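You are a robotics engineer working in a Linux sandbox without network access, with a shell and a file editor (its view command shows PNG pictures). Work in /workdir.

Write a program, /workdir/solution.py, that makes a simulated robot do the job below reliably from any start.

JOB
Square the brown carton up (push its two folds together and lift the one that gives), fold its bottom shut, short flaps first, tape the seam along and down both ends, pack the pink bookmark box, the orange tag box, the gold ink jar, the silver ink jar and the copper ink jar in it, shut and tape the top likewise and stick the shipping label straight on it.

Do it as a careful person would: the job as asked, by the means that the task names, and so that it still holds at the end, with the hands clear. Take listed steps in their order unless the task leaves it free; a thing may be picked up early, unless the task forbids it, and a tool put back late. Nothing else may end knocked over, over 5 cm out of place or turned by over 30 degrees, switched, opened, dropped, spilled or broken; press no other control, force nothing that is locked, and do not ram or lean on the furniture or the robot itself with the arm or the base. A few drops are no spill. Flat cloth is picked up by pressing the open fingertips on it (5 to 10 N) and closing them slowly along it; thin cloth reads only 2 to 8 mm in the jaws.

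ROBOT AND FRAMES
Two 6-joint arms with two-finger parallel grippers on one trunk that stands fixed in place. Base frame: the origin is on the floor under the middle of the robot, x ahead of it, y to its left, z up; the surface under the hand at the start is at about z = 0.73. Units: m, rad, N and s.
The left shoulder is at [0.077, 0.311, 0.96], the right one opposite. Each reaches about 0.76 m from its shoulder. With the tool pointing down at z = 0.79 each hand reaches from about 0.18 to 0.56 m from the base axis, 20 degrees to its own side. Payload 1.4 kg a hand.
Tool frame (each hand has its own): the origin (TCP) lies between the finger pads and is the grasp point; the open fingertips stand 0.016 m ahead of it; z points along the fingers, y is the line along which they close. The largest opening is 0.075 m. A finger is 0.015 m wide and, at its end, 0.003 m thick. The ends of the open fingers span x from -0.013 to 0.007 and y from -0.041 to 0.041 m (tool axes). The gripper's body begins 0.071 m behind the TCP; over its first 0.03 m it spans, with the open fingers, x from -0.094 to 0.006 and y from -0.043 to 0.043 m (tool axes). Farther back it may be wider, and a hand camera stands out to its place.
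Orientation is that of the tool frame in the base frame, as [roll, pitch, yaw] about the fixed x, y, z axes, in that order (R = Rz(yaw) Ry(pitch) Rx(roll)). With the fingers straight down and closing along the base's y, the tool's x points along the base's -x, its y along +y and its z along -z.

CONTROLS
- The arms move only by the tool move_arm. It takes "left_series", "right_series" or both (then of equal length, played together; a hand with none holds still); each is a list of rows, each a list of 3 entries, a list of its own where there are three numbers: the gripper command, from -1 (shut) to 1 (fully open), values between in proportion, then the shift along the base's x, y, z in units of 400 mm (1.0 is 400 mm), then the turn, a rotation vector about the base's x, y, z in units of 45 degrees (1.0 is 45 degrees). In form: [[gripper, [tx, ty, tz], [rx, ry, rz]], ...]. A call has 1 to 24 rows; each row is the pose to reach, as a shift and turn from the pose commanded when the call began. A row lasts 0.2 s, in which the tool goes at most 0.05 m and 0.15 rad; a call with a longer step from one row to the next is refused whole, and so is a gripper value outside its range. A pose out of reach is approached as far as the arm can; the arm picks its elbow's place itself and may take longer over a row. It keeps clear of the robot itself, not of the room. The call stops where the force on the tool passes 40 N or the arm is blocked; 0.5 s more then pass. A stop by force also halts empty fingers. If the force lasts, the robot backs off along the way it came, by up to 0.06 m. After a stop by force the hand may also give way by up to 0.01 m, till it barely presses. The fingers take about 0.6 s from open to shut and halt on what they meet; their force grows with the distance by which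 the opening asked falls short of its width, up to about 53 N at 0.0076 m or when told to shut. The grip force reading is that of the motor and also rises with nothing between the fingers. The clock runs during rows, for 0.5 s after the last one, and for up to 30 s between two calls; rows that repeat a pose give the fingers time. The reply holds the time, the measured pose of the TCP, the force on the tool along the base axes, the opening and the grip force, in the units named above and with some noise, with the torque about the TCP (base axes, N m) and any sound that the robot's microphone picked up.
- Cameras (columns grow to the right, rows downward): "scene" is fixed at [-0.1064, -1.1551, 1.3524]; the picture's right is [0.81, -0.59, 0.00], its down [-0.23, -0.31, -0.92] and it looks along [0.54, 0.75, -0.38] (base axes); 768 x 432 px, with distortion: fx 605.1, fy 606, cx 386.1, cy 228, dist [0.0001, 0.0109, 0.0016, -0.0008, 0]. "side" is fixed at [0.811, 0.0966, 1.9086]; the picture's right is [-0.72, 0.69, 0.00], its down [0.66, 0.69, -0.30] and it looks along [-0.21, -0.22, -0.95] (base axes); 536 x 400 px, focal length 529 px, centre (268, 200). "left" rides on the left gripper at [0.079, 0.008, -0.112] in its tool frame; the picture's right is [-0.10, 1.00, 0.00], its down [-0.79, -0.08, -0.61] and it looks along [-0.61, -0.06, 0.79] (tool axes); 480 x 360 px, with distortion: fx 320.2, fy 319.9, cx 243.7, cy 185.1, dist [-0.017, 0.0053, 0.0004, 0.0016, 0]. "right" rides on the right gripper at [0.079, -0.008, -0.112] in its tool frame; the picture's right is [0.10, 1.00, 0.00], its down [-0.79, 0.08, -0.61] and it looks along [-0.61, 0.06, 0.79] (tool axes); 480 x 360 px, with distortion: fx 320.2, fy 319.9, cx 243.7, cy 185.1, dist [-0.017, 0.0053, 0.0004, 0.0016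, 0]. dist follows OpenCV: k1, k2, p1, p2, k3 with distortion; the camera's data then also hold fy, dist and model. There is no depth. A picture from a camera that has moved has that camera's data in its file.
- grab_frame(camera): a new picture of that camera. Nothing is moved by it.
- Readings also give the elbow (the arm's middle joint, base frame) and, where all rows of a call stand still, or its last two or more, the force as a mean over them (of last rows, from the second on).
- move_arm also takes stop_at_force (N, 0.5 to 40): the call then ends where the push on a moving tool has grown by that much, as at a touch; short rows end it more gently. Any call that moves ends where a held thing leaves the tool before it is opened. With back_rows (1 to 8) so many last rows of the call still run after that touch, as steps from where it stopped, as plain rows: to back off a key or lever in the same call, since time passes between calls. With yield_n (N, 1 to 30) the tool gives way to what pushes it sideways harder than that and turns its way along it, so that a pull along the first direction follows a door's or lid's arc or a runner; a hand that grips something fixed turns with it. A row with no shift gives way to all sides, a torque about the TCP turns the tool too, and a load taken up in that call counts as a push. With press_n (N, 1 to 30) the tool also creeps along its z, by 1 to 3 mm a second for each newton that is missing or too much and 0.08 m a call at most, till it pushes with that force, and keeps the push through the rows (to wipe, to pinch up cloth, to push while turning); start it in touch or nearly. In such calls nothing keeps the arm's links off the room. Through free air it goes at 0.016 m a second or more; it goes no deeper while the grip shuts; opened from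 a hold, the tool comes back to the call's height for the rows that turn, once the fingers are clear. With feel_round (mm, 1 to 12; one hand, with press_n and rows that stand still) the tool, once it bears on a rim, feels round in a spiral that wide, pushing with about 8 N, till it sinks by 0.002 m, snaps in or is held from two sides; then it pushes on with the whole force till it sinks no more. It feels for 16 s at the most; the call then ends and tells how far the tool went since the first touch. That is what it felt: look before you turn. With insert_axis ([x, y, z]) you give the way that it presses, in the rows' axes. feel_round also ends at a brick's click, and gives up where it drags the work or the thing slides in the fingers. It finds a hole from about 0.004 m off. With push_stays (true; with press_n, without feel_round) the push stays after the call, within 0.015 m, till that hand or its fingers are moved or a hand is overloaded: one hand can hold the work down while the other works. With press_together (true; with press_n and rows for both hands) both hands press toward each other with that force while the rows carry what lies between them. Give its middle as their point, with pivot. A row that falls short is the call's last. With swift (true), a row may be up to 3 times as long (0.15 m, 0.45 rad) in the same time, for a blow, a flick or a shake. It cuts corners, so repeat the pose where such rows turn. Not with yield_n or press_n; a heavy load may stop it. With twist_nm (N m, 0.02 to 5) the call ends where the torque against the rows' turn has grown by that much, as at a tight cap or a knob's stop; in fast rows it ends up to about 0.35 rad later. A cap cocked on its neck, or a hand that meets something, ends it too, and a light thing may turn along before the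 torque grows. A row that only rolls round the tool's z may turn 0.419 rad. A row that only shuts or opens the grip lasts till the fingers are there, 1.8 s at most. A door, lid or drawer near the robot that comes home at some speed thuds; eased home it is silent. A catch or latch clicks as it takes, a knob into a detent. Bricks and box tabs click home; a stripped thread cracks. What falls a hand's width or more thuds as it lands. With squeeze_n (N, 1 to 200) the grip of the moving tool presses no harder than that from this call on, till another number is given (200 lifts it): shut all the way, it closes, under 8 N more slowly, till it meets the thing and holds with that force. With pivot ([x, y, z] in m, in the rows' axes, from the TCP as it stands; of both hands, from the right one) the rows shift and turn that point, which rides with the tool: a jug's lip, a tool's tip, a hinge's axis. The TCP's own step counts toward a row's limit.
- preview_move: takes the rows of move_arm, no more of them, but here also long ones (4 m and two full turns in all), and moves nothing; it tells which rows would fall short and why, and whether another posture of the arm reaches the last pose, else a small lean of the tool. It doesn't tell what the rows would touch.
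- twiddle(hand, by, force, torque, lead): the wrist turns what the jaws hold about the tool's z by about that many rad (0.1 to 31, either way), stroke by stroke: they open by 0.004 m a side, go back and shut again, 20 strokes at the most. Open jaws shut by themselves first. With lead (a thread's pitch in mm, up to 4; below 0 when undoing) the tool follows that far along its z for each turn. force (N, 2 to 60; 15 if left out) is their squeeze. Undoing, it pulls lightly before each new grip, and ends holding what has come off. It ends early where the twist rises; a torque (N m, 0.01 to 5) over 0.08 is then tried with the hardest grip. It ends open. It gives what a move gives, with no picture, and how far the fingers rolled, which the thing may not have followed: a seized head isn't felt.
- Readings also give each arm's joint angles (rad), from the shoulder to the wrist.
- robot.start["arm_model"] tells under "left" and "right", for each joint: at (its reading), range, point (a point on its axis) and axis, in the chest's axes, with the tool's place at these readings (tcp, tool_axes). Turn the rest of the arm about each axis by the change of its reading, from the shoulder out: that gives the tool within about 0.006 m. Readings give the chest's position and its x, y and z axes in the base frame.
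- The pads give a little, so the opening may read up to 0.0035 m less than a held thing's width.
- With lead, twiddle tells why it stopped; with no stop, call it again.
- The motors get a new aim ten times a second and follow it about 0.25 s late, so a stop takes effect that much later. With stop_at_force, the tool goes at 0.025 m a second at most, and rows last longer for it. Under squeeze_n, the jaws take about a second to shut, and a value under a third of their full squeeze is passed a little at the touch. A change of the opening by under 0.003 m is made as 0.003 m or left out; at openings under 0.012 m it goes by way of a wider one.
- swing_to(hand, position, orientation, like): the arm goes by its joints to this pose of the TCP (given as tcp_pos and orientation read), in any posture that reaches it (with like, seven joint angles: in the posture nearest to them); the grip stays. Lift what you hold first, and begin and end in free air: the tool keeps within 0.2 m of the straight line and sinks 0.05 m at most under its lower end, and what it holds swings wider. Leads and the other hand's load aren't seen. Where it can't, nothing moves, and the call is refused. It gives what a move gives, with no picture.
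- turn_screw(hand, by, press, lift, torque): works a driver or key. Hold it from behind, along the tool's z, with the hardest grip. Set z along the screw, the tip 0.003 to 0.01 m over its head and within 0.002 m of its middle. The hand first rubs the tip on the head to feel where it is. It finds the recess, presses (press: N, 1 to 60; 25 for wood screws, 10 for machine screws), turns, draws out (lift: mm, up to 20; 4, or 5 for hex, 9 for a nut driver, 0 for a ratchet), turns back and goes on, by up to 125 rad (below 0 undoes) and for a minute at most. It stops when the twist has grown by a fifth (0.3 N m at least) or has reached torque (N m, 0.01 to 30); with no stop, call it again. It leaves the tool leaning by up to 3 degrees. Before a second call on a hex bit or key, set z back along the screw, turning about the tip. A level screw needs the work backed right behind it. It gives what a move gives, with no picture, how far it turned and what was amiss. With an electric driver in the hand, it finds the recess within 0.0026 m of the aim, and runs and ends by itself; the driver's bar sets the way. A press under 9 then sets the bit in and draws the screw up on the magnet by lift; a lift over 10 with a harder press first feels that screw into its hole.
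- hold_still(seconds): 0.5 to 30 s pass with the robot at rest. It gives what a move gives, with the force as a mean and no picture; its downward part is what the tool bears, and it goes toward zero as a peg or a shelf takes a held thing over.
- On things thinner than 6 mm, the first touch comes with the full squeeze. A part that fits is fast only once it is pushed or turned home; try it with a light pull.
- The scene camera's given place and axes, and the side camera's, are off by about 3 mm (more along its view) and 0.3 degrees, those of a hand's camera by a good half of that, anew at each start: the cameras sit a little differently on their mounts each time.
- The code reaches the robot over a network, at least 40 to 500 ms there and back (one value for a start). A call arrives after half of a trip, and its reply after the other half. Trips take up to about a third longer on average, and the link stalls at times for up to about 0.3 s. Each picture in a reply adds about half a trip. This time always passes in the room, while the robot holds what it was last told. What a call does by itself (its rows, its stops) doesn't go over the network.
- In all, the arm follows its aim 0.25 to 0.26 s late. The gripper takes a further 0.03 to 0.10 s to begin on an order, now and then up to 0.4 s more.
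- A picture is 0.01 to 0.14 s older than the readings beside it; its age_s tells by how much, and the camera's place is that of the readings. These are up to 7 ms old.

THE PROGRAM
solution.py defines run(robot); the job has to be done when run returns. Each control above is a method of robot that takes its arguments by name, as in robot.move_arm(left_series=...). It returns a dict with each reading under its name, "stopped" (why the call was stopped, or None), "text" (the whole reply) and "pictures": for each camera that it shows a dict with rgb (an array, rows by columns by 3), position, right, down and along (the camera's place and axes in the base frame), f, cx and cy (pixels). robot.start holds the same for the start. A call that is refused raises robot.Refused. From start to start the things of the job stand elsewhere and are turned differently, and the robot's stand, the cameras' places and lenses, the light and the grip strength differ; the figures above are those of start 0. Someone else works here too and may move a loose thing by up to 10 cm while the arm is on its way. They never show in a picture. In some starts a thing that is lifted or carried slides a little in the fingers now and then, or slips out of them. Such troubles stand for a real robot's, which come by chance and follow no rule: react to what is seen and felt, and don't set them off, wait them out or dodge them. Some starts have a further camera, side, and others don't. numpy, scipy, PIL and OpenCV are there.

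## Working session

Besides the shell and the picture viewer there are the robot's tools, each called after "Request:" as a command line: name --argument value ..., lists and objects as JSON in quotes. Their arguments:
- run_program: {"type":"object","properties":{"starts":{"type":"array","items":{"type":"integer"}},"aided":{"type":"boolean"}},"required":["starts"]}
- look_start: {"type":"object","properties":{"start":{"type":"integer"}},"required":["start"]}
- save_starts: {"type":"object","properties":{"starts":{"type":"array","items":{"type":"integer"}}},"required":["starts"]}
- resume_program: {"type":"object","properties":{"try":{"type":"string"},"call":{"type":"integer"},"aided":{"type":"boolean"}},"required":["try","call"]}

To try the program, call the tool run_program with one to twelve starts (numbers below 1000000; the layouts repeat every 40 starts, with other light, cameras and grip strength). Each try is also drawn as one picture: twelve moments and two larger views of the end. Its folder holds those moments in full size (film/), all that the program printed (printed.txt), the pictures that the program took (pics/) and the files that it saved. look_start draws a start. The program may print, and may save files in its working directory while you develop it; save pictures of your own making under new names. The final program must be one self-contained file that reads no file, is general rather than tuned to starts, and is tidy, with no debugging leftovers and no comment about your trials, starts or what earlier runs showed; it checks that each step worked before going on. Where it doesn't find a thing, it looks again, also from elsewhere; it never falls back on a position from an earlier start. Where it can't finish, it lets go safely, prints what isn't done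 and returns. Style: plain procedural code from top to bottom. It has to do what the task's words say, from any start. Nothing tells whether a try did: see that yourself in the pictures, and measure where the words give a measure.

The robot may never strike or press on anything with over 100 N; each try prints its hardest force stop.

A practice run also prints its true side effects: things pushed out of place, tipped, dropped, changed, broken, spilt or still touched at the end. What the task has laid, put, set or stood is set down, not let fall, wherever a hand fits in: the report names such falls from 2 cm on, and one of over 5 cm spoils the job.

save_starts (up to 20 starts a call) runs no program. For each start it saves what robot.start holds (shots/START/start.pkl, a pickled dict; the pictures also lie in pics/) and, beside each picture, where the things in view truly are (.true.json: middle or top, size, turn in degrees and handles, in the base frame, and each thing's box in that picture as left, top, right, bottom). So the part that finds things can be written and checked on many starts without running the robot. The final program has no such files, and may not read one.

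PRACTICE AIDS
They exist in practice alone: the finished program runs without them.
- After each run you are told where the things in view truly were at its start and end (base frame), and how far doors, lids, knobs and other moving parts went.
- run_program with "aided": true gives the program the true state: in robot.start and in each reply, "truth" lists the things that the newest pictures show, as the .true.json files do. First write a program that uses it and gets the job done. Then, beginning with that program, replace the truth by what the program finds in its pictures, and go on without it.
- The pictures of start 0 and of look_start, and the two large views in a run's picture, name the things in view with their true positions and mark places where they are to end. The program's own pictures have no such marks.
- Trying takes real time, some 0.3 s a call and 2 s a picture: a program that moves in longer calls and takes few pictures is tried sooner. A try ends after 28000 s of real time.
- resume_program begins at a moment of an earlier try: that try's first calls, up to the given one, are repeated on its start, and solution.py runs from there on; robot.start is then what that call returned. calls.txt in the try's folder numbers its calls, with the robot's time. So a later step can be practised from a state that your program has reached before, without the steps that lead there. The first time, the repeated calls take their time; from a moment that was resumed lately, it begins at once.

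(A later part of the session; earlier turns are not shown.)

Request:
run_program --starts '[496,497,498,499,500,501,502,503,504,505,506,507]'

```text
start 496: the program ran to its end; ended at 1736 s after 887 calls; force stops 0; side effects: none; picture: runs/134_start496/film.png
truly, at the start (base frame, m): brown carton middle [0.479, -0.11, 0.732], turned -77.0 degrees; pink bookmark box middle [0.437, 0.147, 0.746], turned -88.0 degrees; brown carton inside top [0.435, -0.12, 0.808], turned -77.0 degrees; orange tag box middle [0.522, 0.15, 0.75], turned -88.0 degrees; gold ink jar middle [0.597, 0.217, 0.754], turned -88.0 degrees; silver ink jar middle [0.6, 0.153, 0.754], turned -88.0 degrees; copper ink jar middle [0.603, 0.089, 0.754], turned -88.0 degrees; shipping label middle [0.744, 0.092, 0.805], turned -87.0 degrees; brown carton left bottom flap middle [0.388, -0.095, 0.738], turned to 0.0 degrees (shut 90.0, open 0.0); brown carton front bottom flap middle [0.392, -0.13, 0.732], turned to 0.0 degrees (shut 90.0, open 0.0); brown carton left wall middle [0.471, -0.076, 0.738], turned to 2.0 degrees (shut 90.0, open 0.0); brown carton back bottom flap middle [0.426, -0.276, 0.741], turned to 0.0 degrees (shut 90.0, open 0.0); brown carton right bottom flap middle [0.437, -0.309, 0.734], turned to -0.0 degrees (shut 90.0, open 0.0); brown carton left top flap middle [0.554, -0.057, 0.738], turned to 0.0 degrees (shut 90.0, open 0.0); brown carton back wall middle [0.512, -0.256, 0.741], turned to 178.0 degrees (shut 90.0, open 0.0); brown carton front top flap middle [0.566, -0.09, 0.732], turned to 0.0 degrees (shut 90.0, open 0.0)
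truly, at the end (base frame, m): brown carton middle [0.509, -0.153, 0.782], turned -48.0 degrees; pink bookmark box middle [0.488, -0.191, 0.749], turned -47.0 degrees; brown carton inside top [0.452, -0.204, 0.738], turned -48.0 degrees; orange tag box middle [0.454, -0.252, 0.753], turned -49.0 degrees; gold ink jar middle [0.523, -0.242, 0.781], turned 158.0 degrees; silver ink jar middle [0.488, -0.203, 0.781], turned 118.0 degrees; shipping label middle [0.472, -0.188, 0.835], turned -139.0 degrees; brown carton back top flap middle [0.422, -0.23, 0.833], turned to 90.0 degrees (shut 90.0, open 0.0); brown carton right top flap middle [0.501, -0.259, 0.829], turned to 89.9 degrees (shut 90.0, open 0.0); brown carton back wall middle [0.394, -0.255, 0.782], turned to 89.7 degrees (shut 90.0, open 0.0); brown carton right wall middle [0.526, -0.288, 0.782], turned to 90.3 degrees (shut 90.0, open 0.0); brown carton front top flap middle [0.481, -0.179, 0.833], turned to 90.2 degrees (shut 90.0, open 0.0); brown carton left top flap middle [0.402, -0.149, 0.827], turned to 92.7 degrees (shut 90.0, open 0.0); red tape gun middle [0.574, -0.509, 0.759], turned 22.0 degrees; brown carton back bottom flap middle [0.422, -0.23, 0.732], turned to 90.0 degrees (shut 90.0, open 0.0); order tray middle [0.517, 0.15, 0.735], turned -88.0 degrees
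truly, parts that move: brown carton left bottom flap turns from 90 (shut) to 0 (open) degrees: 0 at the start, -2.6 to 100.5 on the way, 89.7 at the end; brown carton front bottom flap turns from 90 (shut) to 0 (open) degrees: 0 at the start, 0 to 90.3 on the way, 90 at the end; brown carton left wall turns from 90 (shut) to 0 (open) degrees: 2 at the start, 2 to 135 on the way, 90.3 at the end; brown carton back bottom flap turns from 90 (shut) to 0 (open) degrees: 0 at the start, -6.1 to 90.3 on the way, 90 at the end; brown carton right bottom flap turns from 90 (shut) to 0 (open) degrees: -0 at the start, -5.2 to 172 on the way, 89.8 at the end; brown carton left top flap turns from 90 (shut) to 0 (open) degrees: 0 at the start, -5.2 to 172 on the way, 92.7 at the end; brown carton back wall turns from 90 (shut) to 0 (open) degrees: 178 at the start, 45 to 178 on the way, 89.7 at the end; brown carton front top flap turns from 90 (shut) to 0 (open) degrees: 0 at the start, -0.3 to 90.3 on the way, 90.2 at the end
The carton is packed, taped and labelled.

start 497: the program ran to its end; ended at 1584 s after 808 calls; force stops 0; side effects: none; picture: runs/134_start497/film.png
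truly, at the start (base frame, m): pink bookmark box middle [0.278, 0.007, 0.746], turned -90.0 degrees; brown carton inside top [0.307, -0.238, 0.808], turned -99.0 degrees; orange tag box middle [0.363, 0.006, 0.75], turned -90.0 degrees; gold ink jar middle [0.441, 0.07, 0.754], turned -90.0 degrees; silver ink jar middle [0.441, 0.006, 0.754], turned -90.0 degrees; copper ink jar middle [0.441, -0.058, 0.754], turned -90.0 degrees; shipping label middle [0.586, -0.064, 0.805], turned -92.0 degrees; brown carton front bottom flap middle [0.263, -0.231, 0.732], turned to 0.0 degrees (shut 90.0, open 0.0); brown carton left bottom flap middle [0.272, -0.197, 0.738], turned to 0.0 degrees (shut 90.0, open 0.0); brown carton left wall middle [0.356, -0.211, 0.738], turned to 2.0 degrees (shut 90.0, open 0.0); brown carton back bottom flap middle [0.239, -0.379, 0.741], turned to 0.0 degrees (shut 90.0, open 0.0); brown carton back wall middle [0.326, -0.394, 0.741], turned to 178.0 degrees (shut 90.0, open 0.0); brown carton left top flap middle [0.44, -0.225, 0.738], turned to 0.0 degrees (shut 90.0, open 0.0); brown carton front top flap middle [0.438, -0.26, 0.732], turned to 0.0 degrees (shut 90.0, open 0.0); brown carton right bottom flap middle [0.237, -0.415, 0.734], turned to -0.0 degrees (shut 90.0, open 0.0); brown carton right wall middle [0.321, -0.428, 0.734], turned to 2.0 degrees (shut 90.0, open 0.0)
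truly, at the end (base frame, m): brown carton middle [0.503, -0.203, 0.782], turned -59.0 degrees; pink bookmark box middle [0.471, -0.243, 0.749], turned 122.0 degrees; orange tag box middle [0.429, -0.29, 0.753], turned 121.0 degrees; gold ink jar middle [0.497, -0.293, 0.781], turned -175.0 degrees; copper ink jar middle [0.446, -0.31, 0.789], turned -143.0 degrees; shipping label middle [0.464, -0.229, 0.835], turned -149.0 degrees; brown carton back top flap middle [0.405, -0.265, 0.833], turned to 89.7 degrees (shut 90.0, open 0.0); brown carton right top flap middle [0.475, -0.308, 0.829], turned to 89.9 degrees (shut 90.0, open 0.0); brown carton back wall middle [0.372, -0.285, 0.782], turned to 91.0 degrees (shut 90.0, open 0.0); brown carton right wall middle [0.495, -0.34, 0.782], turned to 89.0 degrees (shut 90.0, open 0.0); brown carton front top flap middle [0.47, -0.223, 0.833], turned to 90.2 degrees (shut 90.0, open 0.0); brown carton left top flap middle [0.4, -0.181, 0.828], turned to 92.4 degrees (shut 90.0, open 0.0); brown carton right bottom flap middle [0.475, -0.308, 0.735], turned to 89.7 degrees (shut 90.0, open 0.0); red tape gun middle [0.42, -0.636, 0.759], turned 24.0 degrees; brown carton back bottom flap middle [0.405, -0.265, 0.732], turned to 90.0 degrees (shut 90.0, open 0.0); orange t-shirt middle [0.601, 0.253, 0.766], its own corners (two of the hem, then the upper outer ends) [[0.605, 0.174, 0.735], [0.597, 0.246, 0.735], [0.699, 0.302, 0.735], [0.524, 0.198, 0.735]], the middle of its top edge [0.624, 0.337, 0.739], 21% lying open
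truly, parts that move: brown carton front bottom flap turns from 90 (shut) to 0 (open) degrees: 0 at the start, -1.1 to 90.3 on the way, 90 at the end; brown carton left bottom flap turns from 90 (shut) to 0 (open) degrees: 0 at the start, 0 to 98.1 on the way, 89.7 at the end; brown carton left wall turns from 90 (shut) to 0 (open) degrees: 2 at the start, 2 to 135 on the way, 89 at the end; brown carton back bottom flap turns from 90 (shut) to 0 (open) degrees: 0 at the start, -5.9 to 90.1 on the way, 90 at the end; brown carton back wall turns from 90 (shut) to 0 (open) degrees: 178 at the start, 45 to 178 on the way, 91 at the end; brown carton left top flap turns from 90 (shut) to 0 (open) degrees: 0 at the start, -4.3 to 172 on the way, 92.4 at the end; brown carton front top flap turns from 90 (shut) to 0 (open) degrees: 0 at the start, 0 to 90.3 on the way, 90.2 at the end; brown carton right bottom flap turns from 90 (shut) to 0 (open) degrees: -0 at the start, -4 to 172 on the way, 89.7 at the end
While packing the gold ink jar: the gold ink jar was moved.
The carton is packed, taped and labelled.

start 498: the program ran to its end; ended at 1550 s after 814 calls; force stops 0; side effects: none; picture: runs/134_start498/film.png
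truly, at the start (base frame, m): brown carton middle [0.403, -0.201, 0.732], turned -104.0 degrees; pink bookmark box middle [0.338, 0.05, 0.746], turned -92.0 degrees; brown carton inside top [0.36, -0.19, 0.808], turned -104.0 degrees; orange tag box middle [0.423, 0.047, 0.75], turned -92.0 degrees; gold ink jar middle [0.503, 0.109, 0.754], turned -92.0 degrees; silver ink jar middle [0.501, 0.045, 0.754], turned -92.0 degrees; copper ink jar middle [0.499, -0.019, 0.754], turned -92.0 degrees; shipping label middle [0.653, -0.008, 0.805], turned -93.0 degrees; brown carton left bottom flap middle [0.33, -0.146, 0.738], turned to 0.0 degrees (shut 90.0, open 0.0); brown carton left wall middle [0.412, -0.167, 0.738], turned to 2.0 degrees (shut 90.0, open 0.0); brown carton front bottom flap middle [0.317, -0.179, 0.732], turned to 0.0 degrees (shut 90.0, open 0.0); brown carton left top flap middle [0.494, -0.188, 0.738], turned to 0.0 degrees (shut 90.0, open 0.0); brown carton front top flap middle [0.489, -0.223, 0.732], turned to 0.0 degrees (shut 90.0, open 0.0); brown carton back bottom flap middle [0.28, -0.324, 0.741], turned to 0.0 degrees (shut 90.0, open 0.0); brown carton back wall middle [0.366, -0.346, 0.741], turned to 178.0 degrees (shut 90.0, open 0.0); brown carton right bottom flap middle [0.275, -0.359, 0.734], turned to -0.0 degrees (shut 90.0, open 0.0)
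truly, at the end (base frame, m): brown carton middle [0.49, -0.162, 0.782], turned -48.0 degrees; pink bookmark box middle [0.467, -0.202, 0.749], turned 132.0 degrees; brown carton inside top [0.433, -0.213, 0.738], turned -48.0 degrees; orange tag box middle [0.433, -0.264, 0.753], turned -47.0 degrees; gold ink jar middle [0.505, -0.253, 0.781], turned 171.0 degrees; copper ink jar middle [0.455, -0.275, 0.789], turned -148.0 degrees; shipping label middle [0.455, -0.19, 0.835], turned -138.0 degrees; brown carton back top flap middle [0.403, -0.238, 0.833], turned to 89.5 degrees (shut 90.0, open 0.0); brown carton right top flap middle [0.481, -0.268, 0.829], turned to 89.7 degrees (shut 90.0, open 0.0); brown carton back wall middle [0.375, -0.263, 0.782], turned to 89.7 degrees (shut 90.0, open 0.0); brown carton right wall middle [0.506, -0.296, 0.782], turned to 90.2 degrees (shut 90.0, open 0.0); red tape gun middle [0.468, -0.588, 0.759], turned 0.0 degrees; brown carton front top flap middle [0.462, -0.187, 0.833], turned to 90.0 degrees (shut 90.0, open 0.0); brown carton left top flap middle [0.383, -0.158, 0.827], turned to 93.0 degrees (shut 90.0, open 0.0); brown carton back bottom flap middle [0.403, -0.238, 0.732], turned to 90.0 degrees (shut 90.0, open 0.0); brown carton right bottom flap middle [0.481, -0.268, 0.735], turned to 89.7 degrees (shut 90.0, open 0.0)
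truly, parts that move: brown carton left bottom flap turns from 90 (shut) to 0 (open) degrees: 0 at the start, 0 to 98 on the way, 89.7 at the end; brown carton left wall turns from 90 (shut) to 0 (open) degrees: 2 at the start, 2 to 135 on the way, 90.2 at the end; brown carton front bottom flap turns from 90 (shut) to 0 (open) degrees: 0 at the start, 0 to 90.3 on the way, 90.1 at the end; brown carton left top flap turns from 90 (shut) to 0 (open) degrees: 0 at the start, -4.5 to 172 on the way, 93 at the end; brown carton front top flap turns from 90 (shut) to 0 (open) degrees: 0 at the start, 0 to 90.3 on the way, 90 at the end; brown carton back bottom flap turns from 90 (shut) to 0 (open) degrees: 0 at the start, -1.8 to 90.2 on the way, 90 at the end; brown carton back wall turns from 90 (shut) to 0 (open) degrees: 178 at the start, 45 to 178 on the way, 89.7 at the end; brown carton right bottom flap turns from 90 (shut) to 0 (open) degrees: -0 at the start, -4.7 to 172 on the way, 89.7 at the end
While packing the silver ink jar: the silver ink jar was moved.
The carton is packed, taped and labelled.

start 499: the program ran to its end; ended at 1827 s after 885 calls; force stops 0; side effects: none; picture: runs/134_start499/film.png
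truly, at the start (base frame, m): brown carton middle [0.46, -0.105, 0.732], turned -90.0 degrees; pink bookmark box middle [0.385, 0.155, 0.746], turned -90.0 degrees; brown carton inside top [0.415, -0.105, 0.808], turned -90.0 degrees; orange tag box middle [0.47, 0.155, 0.75], turned -90.0 degrees; gold ink jar middle [0.548, 0.219, 0.754], turned -90.0 degrees; silver ink jar middle [0.548, 0.155, 0.754], turned -90.0 degrees; copper ink jar middle [0.548, 0.091, 0.754], turned -90.0 degrees; shipping label middle [0.677, 0.09, 0.805], turned -90.0 degrees; brown carton front bottom flap middle [0.371, -0.105, 0.732], turned to 0.0 degrees (shut 90.0, open 0.0); brown carton left bottom flap middle [0.375, -0.07, 0.738], turned to 0.0 degrees (shut 90.0, open 0.0); order tray middle [0.465, 0.155, 0.735], turned -90.0 degrees; brown carton back bottom flap middle [0.371, -0.255, 0.741], turned to 0.0 degrees (shut 90.0, open 0.0); brown carton left wall middle [0.46, -0.07, 0.738], turned to 2.0 degrees (shut 90.0, open 0.0); brown carton right bottom flap middle [0.375, -0.29, 0.734], turned to -0.0 degrees (shut 90.0, open 0.0); brown carton back wall middle [0.46, -0.255, 0.741], turned to 178.0 degrees (shut 90.0, open 0.0); brown carton right wall middle [0.46, -0.29, 0.734], turned to 2.0 degrees (shut 90.0, open 0.0)
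truly, at the end (base frame, m): brown carton middle [0.507, -0.148, 0.782], turned -48.0 degrees; pink bookmark box middle [0.486, -0.189, 0.749], turned -48.0 degrees; brown carton inside top [0.45, -0.199, 0.738], turned -48.0 degrees; orange tag box middle [0.452, -0.249, 0.753], turned -49.0 degrees; copper ink jar middle [0.471, -0.262, 0.789], turned -176.0 degrees; shipping label middle [0.467, -0.18, 0.835], turned -138.0 degrees; brown carton back top flap middle [0.42, -0.224, 0.833], turned to 90.1 degrees (shut 90.0, open 0.0); brown carton back wall middle [0.392, -0.25, 0.782], turned to 89.2 degrees (shut 90.0, open 0.0); brown carton right top flap middle [0.499, -0.253, 0.829], turned to 89.9 degrees (shut 90.0, open 0.0); red tape gun middle [0.523, -0.504, 0.759], turned 9.0 degrees; brown carton right wall middle [0.525, -0.281, 0.782], turned to 90.8 degrees (shut 90.0, open 0.0); brown carton front top flap middle [0.478, -0.173, 0.833], turned to 90.2 degrees (shut 90.0, open 0.0); brown carton left top flap middle [0.399, -0.145, 0.827], turned to 93.0 degrees (shut 90.0, open 0.0); brown carton back bottom flap middle [0.42, -0.224, 0.732], turned to 90.0 degrees (shut 90.0, open 0.0); order tray middle [0.465, 0.155, 0.735], turned -90.0 degrees; brown carton left wall middle [0.374, -0.116, 0.782], turned to 90.8 degrees (shut 90.0, open 0.0)
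truly, parts that move: brown carton front bottom flap turns from 90 (shut) to 0 (open) degrees: 0 at the start, 0 to 90.3 on the way, 90 at the end; brown carton left bottom flap turns from 90 (shut) to 0 (open) degrees: 0 at the start, 0 to 99.6 on the way, 89.7 at the end; brown carton back bottom flap turns from 90 (shut) to 0 (open) degrees: 0 at the start, -4.2 to 90.3 on the way, 90 at the end; brown carton left wall turns from 90 (shut) to 0 (open) degrees: 2 at the start, 2 to 135 on the way, 90.8 at the end; brown carton right bottom flap turns from 90 (shut) to 0 (open) degrees: -0 at the start, -5 to 172 on the way, 89.7 at the end; brown carton back wall turns from 90 (shut) to 0 (open) degrees: 178 at the start, 45 to 178 on the way, 89.2 at the end; brown carton right wall turns from 90 (shut) to 0 (open) degrees: 2 at the start, 2 to 135 on the way, 90.8 at the end; brown carton left top flap turns from 90 (shut) to 0 (open) degrees: 0 at the start, -5 to 172 on the way, 93 at the end
The carton is packed, taped and labelled.

start 500: the program ran to its end; ended at 1879 s after 885 calls; force stops 0; side effects: none; picture: runs/134_start500/film.png
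truly, at the start (base frame, m): brown carton middle [0.397, -0.085, 0.732], turned -102.0 degrees; pink bookmark box middle [0.341, 0.164, 0.746], turned -91.0 degrees; brown carton inside top [0.354, -0.075, 0.808], turned -102.0 degrees; orange tag box middle [0.426, 0.163, 0.75], turned -91.0 degrees; gold ink jar middle [0.505, 0.226, 0.754], turned -91.0 degrees; silver ink jar middle [0.504, 0.162, 0.754], turned -91.0 degrees; copper ink jar middle [0.503, 0.098, 0.754], turned -91.0 degrees; shipping label middle [0.6, 0.093, 0.805], turned -100.0 degrees; brown carton front bottom flap middle [0.311, -0.066, 0.732], turned to 0.0 degrees (shut 90.0, open 0.0); brown carton left bottom flap middle [0.322, -0.032, 0.738], turned to 0.0 degrees (shut 90.0, open 0.0); order tray middle [0.421, 0.163, 0.735], turned -91.0 degrees; brown carton back bottom flap middle [0.279, -0.212, 0.741], turned to 0.0 degrees (shut 90.0, open 0.0); brown carton left wall middle [0.405, -0.05, 0.738], turned to 2.0 degrees (shut 90.0, open 0.0); brown carton back wall middle [0.365, -0.231, 0.741], turned to 178.0 degrees (shut 90.0, open 0.0); brown carton front top flap middle [0.484, -0.104, 0.732], turned to 0.0 degrees (shut 90.0, open 0.0); brown carton left top flap middle [0.488, -0.069, 0.738], turned to 0.0 degrees (shut 90.0, open 0.0)
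truly, at the end (base frame, m): brown carton middle [0.488, -0.147, 0.782], turned -50.0 degrees; pink bookmark box middle [0.474, -0.189, 0.749], turned -51.0 degrees; brown carton inside top [0.428, -0.196, 0.738], turned -50.0 degrees; orange tag box middle [0.435, -0.243, 0.753], turned -50.0 degrees; silver ink jar middle [0.468, -0.198, 0.781], turned 99.0 degrees; shipping label middle [0.45, -0.183, 0.835], turned -142.0 degrees; brown carton back top flap middle [0.403, -0.225, 0.833], turned to 90.0 degrees (shut 90.0, open 0.0); brown carton right top flap middle [0.476, -0.256, 0.829], turned to 89.8 degrees (shut 90.0, open 0.0); red tape gun middle [0.47, -0.486, 0.759], turned 8.0 degrees; brown carton back wall middle [0.373, -0.25, 0.782], turned to 92.5 degrees (shut 90.0, open 0.0); brown carton right wall middle [0.502, -0.285, 0.782], turned to 87.5 degrees (shut 90.0, open 0.0); brown carton front top flap middle [0.458, -0.171, 0.833], turned to 90.1 degrees (shut 90.0, open 0.0); order tray middle [0.421, 0.163, 0.735], turned -91.0 degrees; brown carton left top flap middle [0.385, -0.141, 0.828], turned to 92.2 degrees (shut 90.0, open 0.0); brown carton back bottom flap middle [0.403, -0.225, 0.732], turned to 90.0 degrees (shut 90.0, open 0.0); orange t-shirt middle [0.651, 0.403, 0.766], its own corners (two of the hem, then the upper outer ends) [[0.655, 0.324, 0.735], [0.647, 0.396, 0.735], [0.749, 0.452, 0.735], [0.574, 0.348, 0.735]], the middle of its top edge [0.674, 0.487, 0.739], 21% lying open
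truly, parts that move: brown carton front bottom flap turns from 90 (shut) to 0 (open) degrees: 0 at the start, -3.9 to 90.3 on the way, 90 at the end; brown carton left bottom flap turns from 90 (shut) to 0 (open) degrees: 0 at the start, 0 to 98 on the way, 89.7 at the end; brown carton back bottom flap turns from 90 (shut) to 0 (open) degrees: 0 at the start, -1.7 to 90.2 on the way, 90 at the end; brown carton left wall turns from 90 (shut) to 0 (open) degrees: 2 at the start, 2 to 135 on the way, 87.5 at the end; brown carton back wall turns from 90 (shut) to 0 (open) degrees: 178 at the start, 45 to 178 on the way, 92.5 at the end; brown carton front top flap turns from 90 (shut) to 0 (open) degrees: 0 at the start, 0 to 90.3 on the way, 90.1 at the end; brown carton left top flap turns from 90 (shut) to 0 (open) degrees: 0 at the start, -4.9 to 172 on the way, 92.2 at the end; brown carton back top flap turns from 90 (shut) to 0 (open) degrees: 0 at the start, -1.8 to 90.3 on the way, 90 at the end
While packing the pink bookmark box: the pink bookmark box slipped from the fingers.
The carton is packed, taped and labelled.

start 501: the program ran to its end; ended at 1631 s after 887 calls; force stops 0; side effects: none; picture: runs/134_start501/film.png
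truly, at the start (base frame, m): brown carton middle [0.479, -0.189, 0.732], turned -91.0 degrees; pink bookmark box middle [0.395, 0.085, 0.746], turned -83.0 degrees; brown carton inside top [0.434, -0.188, 0.808], turned -91.0 degrees; orange tag box middle [0.48, 0.094, 0.75], turned -83.0 degrees; gold ink jar middle [0.55, 0.167, 0.754], turned -83.0 degrees; silver ink jar middle [0.557, 0.103, 0.754], turned -83.0 degrees; copper ink jar middle [0.564, 0.04, 0.754], turned -83.0 degrees; shipping label middle [0.669, 0.047, 0.805], turned -97.0 degrees; brown carton left bottom flap middle [0.395, -0.152, 0.738], turned to 0.0 degrees (shut 90.0, open 0.0); brown carton front bottom flap middle [0.39, -0.187, 0.732], turned to 0.0 degrees (shut 90.0, open 0.0); brown carton back bottom flap middle [0.387, -0.337, 0.741], turned to 0.0 degrees (shut 90.0, open 0.0); brown carton left wall middle [0.48, -0.154, 0.738], turned to 2.0 degrees (shut 90.0, open 0.0); brown carton right bottom flap middle [0.39, -0.372, 0.734], turned to -0.0 degrees (shut 90.0, open 0.0); brown carton back wall middle [0.476, -0.339, 0.741], turned to 178.0 degrees (shut 90.0, open 0.0); brown carton left top flap middle [0.565, -0.155, 0.738], turned to 0.0 degrees (shut 90.0, open 0.0); brown carton right wall middle [0.475, -0.374, 0.734], turned to 2.0 degrees (shut 90.0, open 0.0)
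truly, at the end (base frame, m): brown carton middle [0.512, -0.15, 0.782], turned -49.0 degrees; pink bookmark box middle [0.492, -0.196, 0.749], turned 131.0 degrees; orange tag box middle [0.455, -0.254, 0.753], turned -50.0 degrees; gold ink jar middle [0.52, -0.239, 0.781], turned -121.0 degrees; silver ink jar middle [0.487, -0.2, 0.781], turned -147.0 degrees; copper ink jar middle [0.47, -0.271, 0.789], turned -171.0 degrees; shipping label middle [0.483, -0.181, 0.835], turned -139.0 degrees; brown carton back top flap middle [0.427, -0.229, 0.833], turned to 90.0 degrees (shut 90.0, open 0.0); brown carton back wall middle [0.398, -0.254, 0.782], turned to 91.8 degrees (shut 90.0, open 0.0); brown carton right top flap middle [0.502, -0.259, 0.829], turned to 89.9 degrees (shut 90.0, open 0.0); brown carton right wall middle [0.528, -0.287, 0.782], turned to 88.2 degrees (shut 90.0, open 0.0); brown carton front top flap middle [0.483, -0.175, 0.833], turned to 90.2 degrees (shut 90.0, open 0.0); red tape gun middle [0.531, -0.569, 0.759], turned 3.0 degrees; brown carton left top flap middle [0.408, -0.145, 0.828], turned to 92.4 degrees (shut 90.0, open 0.0); brown carton back bottom flap middle [0.427, -0.229, 0.732], turned to 90.0 degrees (shut 90.0, open 0.0); brown carton left wall middle [0.382, -0.117, 0.782], turned to 88.2 degrees (shut 90.0, open 0.0)
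truly, parts that move: brown carton left bottom flap turns from 90 (shut) to 0 (open) degrees: 0 at the start, 0 to 98.6 on the way, 89.7 at the end; brown carton front bottom flap turns from 90 (shut) to 0 (open) degrees: 0 at the start, -0.6 to 90.3 on the way, 90 at the end; brown carton back bottom flap turns from 90 (shut) to 0 (open) degrees: 0 at the start, -4 to 90.3 on the way, 90 at the end; brown carton left wall turns from 90 (shut) to 0 (open) degrees: 2 at the start, 2 to 135 on the way, 88.2 at the end; brown carton right bottom flap turns from 90 (shut) to 0 (open) degrees: -0 at the start, -2.9 to 172 on the way, 89.7 at the end; brown carton back wall turns from 90 (shut) to 0 (open) degrees: 178 at the start, 45 to 178 on the way, 91.8 at the end; brown carton left top flap turns from 90 (shut) to 0 (open) degrees: 0 at the start, -4.4 to 172 on the way, 92.4 at the end; brown carton right wall turns from 90 (shut) to 0 (open) degrees: 2 at the start, 2 to 135 on the way, 88.2 at the end
While packing the orange tag box: the orange tag box was moved.
The carton is packed, taped and labelled.

start 502: the program ran to its end; ended at 1596 s after 853 calls; force stops 0; side effects: none; picture: runs/134_start502/film.png
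truly, at the start (base frame, m): brown carton middle [0.439, -0.134, 0.732], turned -79.0 degrees; pink bookmark box middle [0.345, 0.162, 0.746], turned -94.0 degrees; brown carton inside top [0.395, -0.143, 0.808], turned -79.0 degrees; orange tag box middle [0.429, 0.157, 0.75], turned -94.0 degrees; gold ink jar middle [0.511, 0.216, 0.754], turned -94.0 degrees; silver ink jar middle [0.507, 0.152, 0.754], turned -94.0 degrees; copper ink jar middle [0.503, 0.088, 0.754], turned -94.0 degrees; shipping label middle [0.617, 0.084, 0.805], turned -90.0 degrees; brown carton left bottom flap middle [0.348, -0.117, 0.738], turned to 0.0 degrees (shut 90.0, open 0.0); brown carton front bottom flap middle [0.352, -0.152, 0.732], turned to 0.0 degrees (shut 90.0, open 0.0); brown carton left wall middle [0.432, -0.1, 0.738], turned to 2.0 degrees (shut 90.0, open 0.0); brown carton back bottom flap middle [0.381, -0.299, 0.741], turned to 0.0 degrees (shut 90.0, open 0.0); brown carton left top flap middle [0.515, -0.083, 0.738], turned to 0.0 degrees (shut 90.0, open 0.0); brown carton front top flap middle [0.526, -0.117, 0.732], turned to 0.0 degrees (shut 90.0, open 0.0); brown carton back wall middle [0.469, -0.281, 0.741], turned to 178.0 degrees (shut 90.0, open 0.0); brown carton right bottom flap middle [0.392, -0.333, 0.734], turned to -0.0 degrees (shut 90.0, open 0.0)
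truly, at the end (base frame, m): pink bookmark box middle [0.47, -0.179, 0.749], turned 135.0 degrees; brown carton inside top [0.435, -0.194, 0.738], turned -45.0 degrees; orange tag box middle [0.438, -0.24, 0.753], turned -47.0 degrees; gold ink jar middle [0.506, -0.224, 0.781], turned -159.0 degrees; silver ink jar middle [0.469, -0.188, 0.781], turned 117.0 degrees; copper ink jar middle [0.461, -0.257, 0.789], turned 154.0 degrees; shipping label middle [0.459, -0.174, 0.835], turned -135.0 degrees; brown carton back top flap middle [0.408, -0.222, 0.833], turned to 89.9 degrees (shut 90.0, open 0.0); brown carton right top flap middle [0.487, -0.248, 0.829], turned to 89.9 degrees (shut 90.0, open 0.0); brown carton back wall middle [0.381, -0.249, 0.782], turned to 90.6 degrees (shut 90.0, open 0.0); red tape gun middle [0.472, -0.5, 0.759], turned 10.0 degrees; brown carton right wall middle [0.514, -0.275, 0.782], turned to 89.4 degrees (shut 90.0, open 0.0); brown carton front top flap middle [0.462, -0.167, 0.833], turned to 90.2 degrees (shut 90.0, open 0.0); brown carton left top flap middle [0.384, -0.142, 0.828], turned to 91.7 degrees (shut 90.0, open 0.0); order tray middle [0.424, 0.157, 0.735], turned -94.0 degrees; brown carton back bottom flap middle [0.408, -0.222, 0.732], turned to 90.0 degrees (shut 90.0, open 0.0)
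truly, parts that move: brown carton left bottom flap turns from 90 (shut) to 0 (open) degrees: 0 at the start, -2.7 to 97.9 on the way, 89.7 at the end; brown carton front bottom flap turns from 90 (shut) to 0 (open) degrees: 0 at the start, -2 to 90.3 on the way, 90 at the end; brown carton left wall turns from 90 (shut) to 0 (open) degrees: 2 at the start, 2 to 135 on the way, 89.4 at the end; brown carton back bottom flap turns from 90 (shut) to 0 (open) degrees: 0 at the start, -2 to 90.3 on the way, 90 at the end; brown carton left top flap turns from 90 (shut) to 0 (open) degrees: 0 at the start, -2.6 to 172 on the way, 91.7 at the end; brown carton front top flap turns from 90 (shut) to 0 (open) degrees: 0 at the start, 0 to 90.3 on the way, 90.2 at the end; brown carton back wall turns from 90 (shut) to 0 (open) degrees: 178 at the start, 45 to 178 on the way, 90.6 at the end; brown carton right bottom flap turns from 90 (shut) to 0 (open) degrees: -0 at the start, -1.7 to 172 on the way, 89.7 at the end
The carton is packed, taped and labelled.

start 503: the program ran to its end; ended at 1763 s after 838 calls; force stops 0; side effects: none; picture: runs/134_start503/film.png
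truly, at the start (base frame, m): brown carton middle [0.373, -0.184, 0.732], turned -91.0 degrees; pink bookmark box middle [0.278, 0.048, 0.746], turned -91.0 degrees; brown carton inside top [0.328, -0.183, 0.808], turned -91.0 degrees; orange tag box middle [0.363, 0.047, 0.75], turned -91.0 degrees; gold ink jar middle [0.442, 0.109, 0.754], turned -91.0 degrees; silver ink jar middle [0.441, 0.045, 0.754], turned -91.0 degrees; copper ink jar middle [0.439, -0.019, 0.754], turned -91.0 degrees; shipping label middle [0.557, -0.015, 0.805], turned -83.0 degrees; brown carton back bottom flap middle [0.281, -0.332, 0.741], turned to 0.0 degrees (shut 90.0, open 0.0); brown carton front bottom flap middle [0.284, -0.182, 0.732], turned to 0.0 degrees (shut 90.0, open 0.0); brown carton left bottom flap middle [0.288, -0.147, 0.738], turned to 0.0 degrees (shut 90.0, open 0.0); brown carton back wall middle [0.37, -0.333, 0.741], turned to 178.0 degrees (shut 90.0, open 0.0); brown carton left wall middle [0.373, -0.148, 0.738], turned to 2.0 degrees (shut 90.0, open 0.0); brown carton right bottom flap middle [0.284, -0.367, 0.734], turned to -0.0 degrees (shut 90.0, open 0.0); brown carton right wall middle [0.369, -0.369, 0.734], turned to 2.0 degrees (shut 90.0, open 0.0); brown carton back top flap middle [0.459, -0.335, 0.741], turned to 0.0 degrees (shut 90.0, open 0.0)
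truly, at the end (base frame, m): brown carton middle [0.506, -0.16, 0.782], turned -56.0 degrees; pink bookmark box middle [0.479, -0.198, 0.749], turned 125.0 degrees; brown carton inside top [0.443, -0.203, 0.738], turned -56.0 degrees; orange tag box middle [0.436, -0.251, 0.753], turned 123.0 degrees; gold ink jar middle [0.506, -0.248, 0.781], turned 162.0 degrees; shipping label middle [0.469, -0.192, 0.835], turned -146.0 degrees; brown carton back top flap middle [0.413, -0.228, 0.833], turned to 89.9 degrees (shut 90.0, open 0.0); brown carton right top flap middle [0.484, -0.266, 0.829], turned to 89.9 degrees (shut 90.0, open 0.0); brown carton back wall middle [0.381, -0.249, 0.782], turned to 91.5 degrees (shut 90.0, open 0.0); brown carton right wall middle [0.506, -0.297, 0.782], turned to 88.5 degrees (shut 90.0, open 0.0); red tape gun middle [0.394, -0.648, 0.759], turned 16.0 degrees; brown carton front top flap middle [0.475, -0.182, 0.833], turned to 90.2 degrees (shut 90.0, open 0.0); orange t-shirt middle [0.601, 0.303, 0.766], its own corners (two of the hem, then the upper outer ends) [[0.605, 0.224, 0.735], [0.597, 0.296, 0.735], [0.699, 0.352, 0.735], [0.524, 0.248, 0.735]], the middle of its top edge [0.624, 0.387, 0.739], 21% lying open; brown carton right bottom flap middle [0.484, -0.266, 0.735], turned to 89.7 degrees (shut 90.0, open 0.0); shirt basket middle [0.61, 0.3, 0.772], turned 0.0 degrees; brown carton back bottom flap middle [0.413, -0.228, 0.732], turned to 90.0 degrees (shut 90.0, open 0.0)
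truly, parts that move: brown carton back bottom flap turns from 90 (shut) to 0 (open) degrees: 0 at the start, -3.9 to 90.3 on the way, 90 at the end; brown carton front bottom flap turns from 90 (shut) to 0 (open) degrees: 0 at the start, 0 to 90.3 on the way, 90.1 at the end; brown carton left bottom flap turns from 90 (shut) to 0 (open) degrees: 0 at the start, -0.8 to 99.8 on the way, 89.7 at the end; brown carton back wall turns from 90 (shut) to 0 (open) degrees: 178 at the start, 45 to 178 on the way, 91.5 at the end; brown carton left wall turns from 90 (shut) to 0 (open) degrees: 2 at the start, 2 to 135 on the way, 88.5 at the end; brown carton right bottom flap turns from 90 (shut) to 0 (open) degrees: -0 at the start, -4.4 to 172 on the way, 89.7 at the end; brown carton right wall turns from 90 (shut) to 0 (open) degrees: 2 at the start, 2 to 135 on the way, 88.5 at the end; brown carton back top flap turns from 90 (shut) to 0 (open) degrees: 0 at the start, -0.3 to 90.3 on the way, 89.9 at the end
The carton is packed, taped and labelled.

start 504: the program ran to its end; ended at 1808 s after 879 calls; force stops 0; side effects: none; picture: runs/134_start504/film.png
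truly, at the start (base frame, m): brown carton middle [0.5, -0.157, 0.732], turned -83.0 degrees; pink bookmark box middle [0.435, 0.105, 0.746], turned -90.0 degrees; brown carton inside top [0.456, -0.162, 0.808], turned -83.0 degrees; orange tag box middle [0.52, 0.105, 0.75], turned -90.0 degrees; gold ink jar middle [0.598, 0.169, 0.754], turned -90.0 degrees; silver ink jar middle [0.598, 0.105, 0.754], turned -90.0 degrees; copper ink jar middle [0.598, 0.041, 0.754], turned -90.0 degrees; shipping label middle [0.747, 0.03, 0.805], turned -69.0 degrees; brown carton left bottom flap middle [0.411, -0.133, 0.738], turned to 0.0 degrees (shut 90.0, open 0.0); brown carton front bottom flap middle [0.412, -0.168, 0.732], turned to 0.0 degrees (shut 90.0, open 0.0); brown carton back bottom flap middle [0.431, -0.317, 0.741], turned to 0.0 degrees (shut 90.0, open 0.0); brown carton left wall middle [0.495, -0.122, 0.738], turned to 2.0 degrees (shut 90.0, open 0.0); brown carton right bottom flap middle [0.439, -0.351, 0.734], turned to -0.0 degrees (shut 90.0, open 0.0); brown carton back wall middle [0.519, -0.305, 0.741], turned to 178.0 degrees (shut 90.0, open 0.0); brown carton right wall middle [0.523, -0.34, 0.734], turned to 2.0 degrees (shut 90.0, open 0.0); brown carton left top flap middle [0.58, -0.111, 0.738], turned to 0.0 degrees (shut 90.0, open 0.0)
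truly, at the end (base frame, m): pink bookmark box middle [0.496, -0.19, 0.749], turned 131.0 degrees; brown carton inside top [0.451, -0.193, 0.738], turned -47.0 degrees; orange tag box middle [0.454, -0.244, 0.753], turned 131.0 degrees; gold ink jar middle [0.521, -0.229, 0.781], turned -156.0 degrees; silver ink jar middle [0.487, -0.194, 0.781], turned 170.0 degrees; shipping label middle [0.479, -0.172, 0.835], turned -136.0 degrees; brown carton back top flap middle [0.424, -0.221, 0.833], turned to 90.0 degrees (shut 90.0, open 0.0); brown carton back wall middle [0.396, -0.247, 0.782], turned to 91.1 degrees (shut 90.0, open 0.0); brown carton right top flap middle [0.501, -0.248, 0.829], turned to 89.9 degrees (shut 90.0, open 0.0); brown carton right wall middle [0.527, -0.276, 0.782], turned to 88.9 degrees (shut 90.0, open 0.0); brown carton front top flap middle [0.479, -0.167, 0.833], turned to 90.2 degrees (shut 90.0, open 0.0); brown carton left top flap middle [0.402, -0.139, 0.827], turned to 92.8 degrees (shut 90.0, open 0.0); red tape gun middle [0.534, -0.585, 0.759], turned 9.0 degrees; brown carton back bottom flap middle [0.424, -0.221, 0.732], turned to 90.0 degrees (shut 90.0, open 0.0); brown carton right bottom flap middle [0.501, -0.248, 0.735], turned to 89.7 degrees (shut 90.0, open 0.0); brown carton left wall middle [0.375, -0.112, 0.782], turned to 88.9 degrees (shut 90.0, open 0.0)
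truly, parts that move: brown carton left bottom flap turns from 90 (shut) to 0 (open) degrees: 0 at the start, -2.1 to 100.6 on the way, 89.7 at the end; brown carton front bottom flap turns from 90 (shut) to 0 (open) degrees: 0 at the start, -1 to 90.3 on the way, 90 at the end; brown carton back bottom flap turns from 90 (shut) to 0 (open) degrees: 0 at the start, -4.6 to 90.3 on the way, 90 at the end; brown carton left wall turns from 90 (shut) to 0 (open) degrees: 2 at the start, 2 to 135 on the way, 88.9 at the end; brown carton right bottom flap turns from 90 (shut) to 0 (open) degrees: -0 at the start, -4.9 to 172 on the way, 89.7 at the end; brown carton back wall turns from 90 (shut) to 0 (open) degrees: 178 at the start, 45 to 178 on the way, 91.1 at the end; brown carton right wall turns from 90 (shut) to 0 (open) degrees: 2 at the start, 2 to 135 on the way, 88.9 at the end; brown carton left top flap turns from 90 (shut) to 0 (open) degrees: 0 at the start, -2.3 to 172 on the way, 92.8 at the end
The carton is packed, taped and labelled.

start 505: the program ran to its end; ended at 1912 s after 915 calls; force stops 0; side effects: none; picture: runs/134_start505/film.png
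truly, at the start (base frame, m): pink bookmark box middle [0.385, 0.161, 0.746], turned -98.0 degrees; brown carton inside top [0.402, -0.132, 0.808], turned -101.0 degrees; orange tag box middle [0.469, 0.149, 0.75], turned -98.0 degrees; gold ink jar middle [0.556, 0.202, 0.754], turned -98.0 degrees; silver ink jar middle [0.546, 0.138, 0.754], turned -98.0 degrees; copper ink jar middle [0.537, 0.075, 0.754], turned -98.0 degrees; shipping label middle [0.674, 0.084, 0.805], turned -84.0 degrees; brown carton left bottom flap middle [0.369, -0.09, 0.738], turned to 0.0 degrees (shut 90.0, open 0.0); brown carton front bottom flap middle [0.359, -0.124, 0.732], turned to 0.0 degrees (shut 90.0, open 0.0); brown carton left wall middle [0.452, -0.105, 0.738], turned to 2.0 degrees (shut 90.0, open 0.0); brown carton back bottom flap middle [0.331, -0.271, 0.741], turned to 0.0 degrees (shut 90.0, open 0.0); brown carton right bottom flap middle [0.329, -0.306, 0.734], turned to -0.0 degrees (shut 90.0, open 0.0); brown carton back wall middle [0.419, -0.287, 0.741], turned to 178.0 degrees (shut 90.0, open 0.0); brown carton left top flap middle [0.536, -0.121, 0.738], turned to 0.0 degrees (shut 90.0, open 0.0); brown carton right wall middle [0.412, -0.322, 0.734], turned to 2.0 degrees (shut 90.0, open 0.0); brown carton front top flap middle [0.533, -0.156, 0.732], turned to 0.0 degrees (shut 90.0, open 0.0)
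truly, at the end (base frame, m): brown carton middle [0.515, -0.149, 0.782], turned -49.0 degrees; pink bookmark box middle [0.492, -0.188, 0.749], turned -49.0 degrees; brown carton inside top [0.457, -0.2, 0.738], turned -49.0 degrees; orange tag box middle [0.461, -0.253, 0.753], turned -49.0 degrees; gold ink jar middle [0.524, -0.233, 0.781], turned 87.0 degrees; silver ink jar middle [0.492, -0.196, 0.781], turned 93.0 degrees; copper ink jar middle [0.476, -0.261, 0.789], turned 160.0 degrees; shipping label middle [0.484, -0.178, 0.835], turned -137.0 degrees; brown carton back top flap middle [0.429, -0.227, 0.833], turned to 89.9 degrees (shut 90.0, open 0.0); brown carton right top flap middle [0.505, -0.257, 0.829], turned to 89.8 degrees (shut 90.0, open 0.0); brown carton back wall middle [0.401, -0.252, 0.782], turned to 91.3 degrees (shut 90.0, open 0.0); red tape gun middle [0.525, -0.487, 0.759], turned 23.0 degrees; brown carton right wall middle [0.531, -0.286, 0.782], turned to 88.7 degrees (shut 90.0, open 0.0); brown carton front top flap middle [0.486, -0.174, 0.833], turned to 90.1 degrees (shut 90.0, open 0.0); brown carton left top flap middle [0.41, -0.144, 0.826], turned to 94.7 degrees (shut 90.0, open 0.0); order tray middle [0.464, 0.15, 0.735], turned -98.0 degrees
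truly, parts that move: brown carton left bottom flap turns from 90 (shut) to 0 (open) degrees: 0 at the start, -1.3 to 99.8 on the way, 89.7 at the end; brown carton front bottom flap turns from 90 (shut) to 0 (open) degrees: 0 at the start, 0 to 90.3 on the way, 90.1 at the end; brown carton left wall turns from 90 (shut) to 0 (open) degrees: 2 at the start, 2 to 135 on the way, 88.7 at the end; brown carton back bottom flap turns from 90 (shut) to 0 (open) degrees: 0 at the start, -3.6 to 90.3 on the way, 90 at the end; brown carton right bottom flap turns from 90 (shut) to 0 (open) degrees: -0 at the start, -4.9 to 172 on the way, 89.7 at the end; brown carton back wall turns from 90 (shut) to 0 (open) degrees: 178 at the start, 45 to 178 on the way, 91.3 at the end; brown carton left top flap turns from 90 (shut) to 0 (open) degrees: 0 at the start, -3.8 to 172 on the way, 94.7 at the end; brown carton right wall turns from 90 (shut) to 0 (open) degrees: 2 at the start, 2 to 135 on the way, 88.7 at the end
While squaring the carton up: the fold does not give.
The carton is packed, taped and labelled.

start 506: the program ran to its end; ended at 1863 s after 888 calls; force stops 0; side effects: none; picture: runs/134_start506/film.png
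truly, at the start (base frame, m): brown carton middle [0.417, -0.093, 0.732], turned 5.0 degrees; pink bookmark box middle [0.34, 0.206, 0.746], turned -92.0 degrees; brown carton inside top [0.421, -0.137, 0.808], turned 5.0 degrees; orange tag box middle [0.425, 0.203, 0.75], turned -92.0 degrees; gold ink jar middle [0.505, 0.264, 0.754], turned -92.0 degrees; silver ink jar middle [0.502, 0.2, 0.754], turned -92.0 degrees; copper ink jar middle [0.5, 0.136, 0.754], turned -92.0 degrees; shipping label middle [0.637, 0.126, 0.805], turned -70.0 degrees; brown carton left wall middle [0.382, -0.096, 0.738], turned to 2.0 degrees (shut 90.0, open 0.0); brown carton left bottom flap middle [0.389, -0.18, 0.738], turned to 0.0 degrees (shut 90.0, open 0.0); brown carton left top flap middle [0.375, -0.011, 0.738], turned to 0.0 degrees (shut 90.0, open 0.0); brown carton front bottom flap middle [0.425, -0.181, 0.732], turned to 0.0 degrees (shut 90.0, open 0.0); brown carton front top flap middle [0.409, -0.004, 0.732], turned to 0.0 degrees (shut 90.0, open 0.0); brown carton back wall middle [0.566, -0.08, 0.741], turned to 178.0 degrees (shut 90.0, open 0.0); brown carton back bottom flap middle [0.574, -0.168, 0.741], turned to 0.0 degrees (shut 90.0, open 0.0); brown carton back top flap middle [0.559, 0.009, 0.741], turned to 0.0 degrees (shut 90.0, open 0.0)
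truly, at the end (base frame, m): brown carton middle [0.505, -0.154, 0.782], turned -50.0 degrees; pink bookmark box middle [0.484, -0.194, 0.749], turned 129.0 degrees; brown carton inside top [0.446, -0.204, 0.738], turned -50.0 degrees; orange tag box middle [0.448, -0.256, 0.753], turned 132.0 degrees; gold ink jar middle [0.521, -0.244, 0.781], turned 35.0 degrees; silver ink jar middle [0.485, -0.206, 0.781], turned 52.0 degrees; copper ink jar middle [0.47, -0.272, 0.789], turned 152.0 degrees; shipping label middle [0.472, -0.186, 0.835], turned -139.0 degrees; brown carton back top flap middle [0.421, -0.234, 0.833], turned to 90.0 degrees (shut 90.0, open 0.0); red tape gun middle [0.464, -0.475, 0.759], turned -1.0 degrees; brown carton right top flap middle [0.495, -0.263, 0.829], turned to 89.9 degrees (shut 90.0, open 0.0); brown carton back wall middle [0.392, -0.258, 0.782], turned to 92.6 degrees (shut 90.0, open 0.0); brown carton right wall middle [0.521, -0.291, 0.782], turned to 87.4 degrees (shut 90.0, open 0.0); order tray middle [0.42, 0.203, 0.735], turned -92.0 degrees; brown carton front top flap middle [0.476, -0.179, 0.833], turned to 90.2 degrees (shut 90.0, open 0.0); brown carton left top flap middle [0.402, -0.149, 0.827], turned to 92.8 degrees (shut 90.0, open 0.0)
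truly, parts that move: brown carton left wall turns from 90 (shut) to 0 (open) degrees: 2 at the start, 2 to 135 on the way, 87.4 at the end; brown carton left bottom flap turns from 90 (shut) to 0 (open) degrees: 0 at the start, -1 to 98.4 on the way, 89.7 at the end; brown carton left top flap turns from 90 (shut) to 0 (open) degrees: 0 at the start, -0.2 to 172 on the way, 92.8 at the end; brown carton front bottom flap turns from 90 (shut) to 0 (open) degrees: 0 at the start, 0 to 90.3 on the way, 90 at the end; brown carton front top flap turns from 90 (shut) to 0 (open) degrees: 0 at the start, -2 to 90.3 on the way, 90.2 at the end; brown carton back wall turns from 90 (shut) to 0 (open) degrees: 178 at the start, 45 to 178 on the way, 92.6 at the end; brown carton back bottom flap turns from 90 (shut) to 0 (open) degrees: 0 at the start, -2.6 to 90.3 on the way, 90 at the end; brown carton back top flap turns from 90 (shut) to 0 (open) degrees: 0 at the start, -1.8 to 90.3 on the way, 90 at the end
The carton is packed, taped and labelled.

start 507: the program ran to its end; ended at 2172 s after 1067 calls; force stops 0; side effects: none; picture: runs/134_start507/film.png
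truly, at the start (base frame, m): brown carton middle [0.406, -0.134, 0.732], turned -90.0 degrees; pink bookmark box middle [0.38, 0.106, 0.746], turned -89.0 degrees; brown carton inside top [0.362, -0.134, 0.808], turned -90.0 degrees; orange tag box middle [0.465, 0.107, 0.75], turned -89.0 degrees; gold ink jar middle [0.542, 0.172, 0.754], turned -89.0 degrees; silver ink jar middle [0.543, 0.108, 0.754], turned -89.0 degrees; copper ink jar middle [0.544, 0.044, 0.754], turned -89.0 degrees; shipping label middle [0.678, 0.043, 0.805], turned -90.0 degrees; brown carton left bottom flap middle [0.321, -0.099, 0.738], turned to 0.0 degrees (shut 90.0, open 0.0); brown carton front bottom flap middle [0.318, -0.134, 0.732], turned to 0.0 degrees (shut 90.0, open 0.0); brown carton left wall middle [0.406, -0.098, 0.738], turned to 2.0 degrees (shut 90.0, open 0.0); brown carton back bottom flap middle [0.318, -0.284, 0.741], turned to 0.0 degrees (shut 90.0, open 0.0); brown carton left top flap middle [0.491, -0.098, 0.738], turned to 0.0 degrees (shut 90.0, open 0.0); brown carton back wall middle [0.407, -0.284, 0.741], turned to 178.0 degrees (shut 90.0, open 0.0); brown carton front top flap middle [0.495, -0.133, 0.732], turned to 0.0 degrees (shut 90.0, open 0.0); brown carton right bottom flap middle [0.322, -0.319, 0.734], turned to -0.0 degrees (shut 90.0, open 0.0)
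truly, at the end (base frame, m): brown carton middle [0.492, -0.128, 0.782], turned -47.0 degrees; pink bookmark box middle [0.472, -0.164, 0.749], turned -46.0 degrees; orange tag box middle [0.44, -0.225, 0.753], turned 132.0 degrees; gold ink jar middle [0.505, -0.217, 0.781], turned 143.0 degrees; silver ink jar middle [0.471, -0.176, 0.781], turned 133.0 degrees; copper ink jar middle [0.458, -0.24, 0.789], turned -156.0 degrees; shipping label middle [0.457, -0.161, 0.835], turned -136.0 degrees; brown carton back top flap middle [0.409, -0.209, 0.833], turned to 90.0 degrees (shut 90.0, open 0.0); brown carton right top flap middle [0.487, -0.236, 0.829], turned to 89.9 degrees (shut 90.0, open 0.0); brown carton back wall middle [0.381, -0.235, 0.782], turned to 90.7 degrees (shut 90.0, open 0.0); brown carton right wall middle [0.513, -0.263, 0.782], turned to 89.3 degrees (shut 90.0, open 0.0); red tape gun middle [0.519, -0.556, 0.759], turned 5.0 degrees; brown carton front top flap middle [0.464, -0.155, 0.833], turned to 90.3 degrees (shut 90.0, open 0.0); brown carton left top flap middle [0.386, -0.128, 0.827], turned to 94.0 degrees (shut 90.0, open 0.0); brown carton back bottom flap middle [0.409, -0.209, 0.732], turned to 90.0 degrees (shut 90.0, open 0.0); brown carton right bottom flap middle [0.487, -0.236, 0.735], turned to 89.7 degrees (shut 90.0, open 0.0)
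truly, parts that move: brown carton left bottom flap turns from 90 (shut) to 0 (open) degrees: 0 at the start, -0.3 to 99 on the way, 89.7 at the end; brown carton front bottom flap turns from 90 (shut) to 0 (open) degrees: 0 at the start, 0 to 90.3 on the way, 90 at the end; brown carton left wall turns from 90 (shut) to 0 (open) degrees: 2 at the start, 2 to 135 on the way, 89.3 at the end; brown carton back bottom flap turns from 90 (shut) to 0 (open) degrees: 0 at the start, -2.3 to 90.3 on the way, 90 at the end; brown carton left top flap turns from 90 (shut) to 0 (open) degrees: 0 at the start, -0.9 to 172 on the way, 94 at the end; brown carton back wall turns from 90 (shut) to 0 (open) degrees: 178 at the start, 45 to 178 on the way, 90.7 at the end; brown carton front top flap turns from 90 (shut) to 0 (open) degrees: 0 at the start, 0 to 90.3 on the way, 90.3 at the end; brown carton right bottom flap turns from 90 (shut) to 0 (open) degrees: -0 at the start, -2 to 172 on the way, 89.7 at the end
While shutting and taping the bottom: the tape gun was stopped.
While shutting and taping the bottom: the tape gun stood on edge.
While packing the pink bookmark box: the pink bookmark box was moved.
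While packing the pink bookmark box: the pink bookmark box slipped from the fingers.
The carton is packed, taped and labelled.
```

```bash
cd /workdir && cat tools/ends.py tools/walls.py && python3 tools/ends.py 134 && cp v/a.png v/e.png && python3 tools/walls.py 134 && cp v/a.png v/w.png
```

```text
"""ends.py BATCH: end frame of each try, cut round the carton"""
import sys,glob,cv2,numpy as np,os
tiles=[]
for run in sorted(glob.glob('/workdir/runs/%s_start*'%sys.argv[1])):
    a=cv2.imread(sorted(glob.glob(run+'/film/*'))[-1])
    t=cv2.resize(a[140:320,170:410],(400,300),interpolation=cv2.INTER_CUBIC)
    cv2.putText(t,run.split('start')[-1],(5,20),0,0.7,(0,255,255),2); tiles.append(t)
while len(tiles)%4: tiles.append(tiles[0]*0)
cv2.imwrite('/workdir/v/a.png',np.vstack([np.hstack(tiles[i:i+4]) for i in range(0,len(tiles),4)]))
"""walls.py BATCH: both end walls of each try after the last taping"""
import sys,glob,cv2,numpy as np,os,re
tiles=[]
for run in sorted(glob.glob('/workdir/runs/%s_start*'%sys.argv[1])):
    P=sorted((int(os.path.basename(f).split('_')[0]),os.path.basename(f).split('_')[1][:-4],f) for f in glob.glob(run+'/pics/*.png'))
    T=[P[i+1:i+3] for i in range(len(P)-2) if [p[1] for p in P[i:i+3]]==['scene','right','left'] and 2<=P[i+1][0]-P[i][0]<=5 and 3<=P[i+2][0]-P[i+1][0]<=7]
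    for n,cam,f in T[-1]:
        t=cv2.resize(cv2.imread(f)[0:250,73:407],(267,200),interpolation=cv2.INTER_AREA)
        cv2.putText(t,'%s %d'%(run.split('start')[-1],n),(5,18),0,0.55,(0,255,255),2); tiles.append(t)
while len(tiles)%6: tiles.append(tiles[0]*0)
cv2.imwrite('/workdir/v/a.png',np.vstack([np.hstack(tiles[i:i+6]) for i in range(0,len(tiles),6)]))
```

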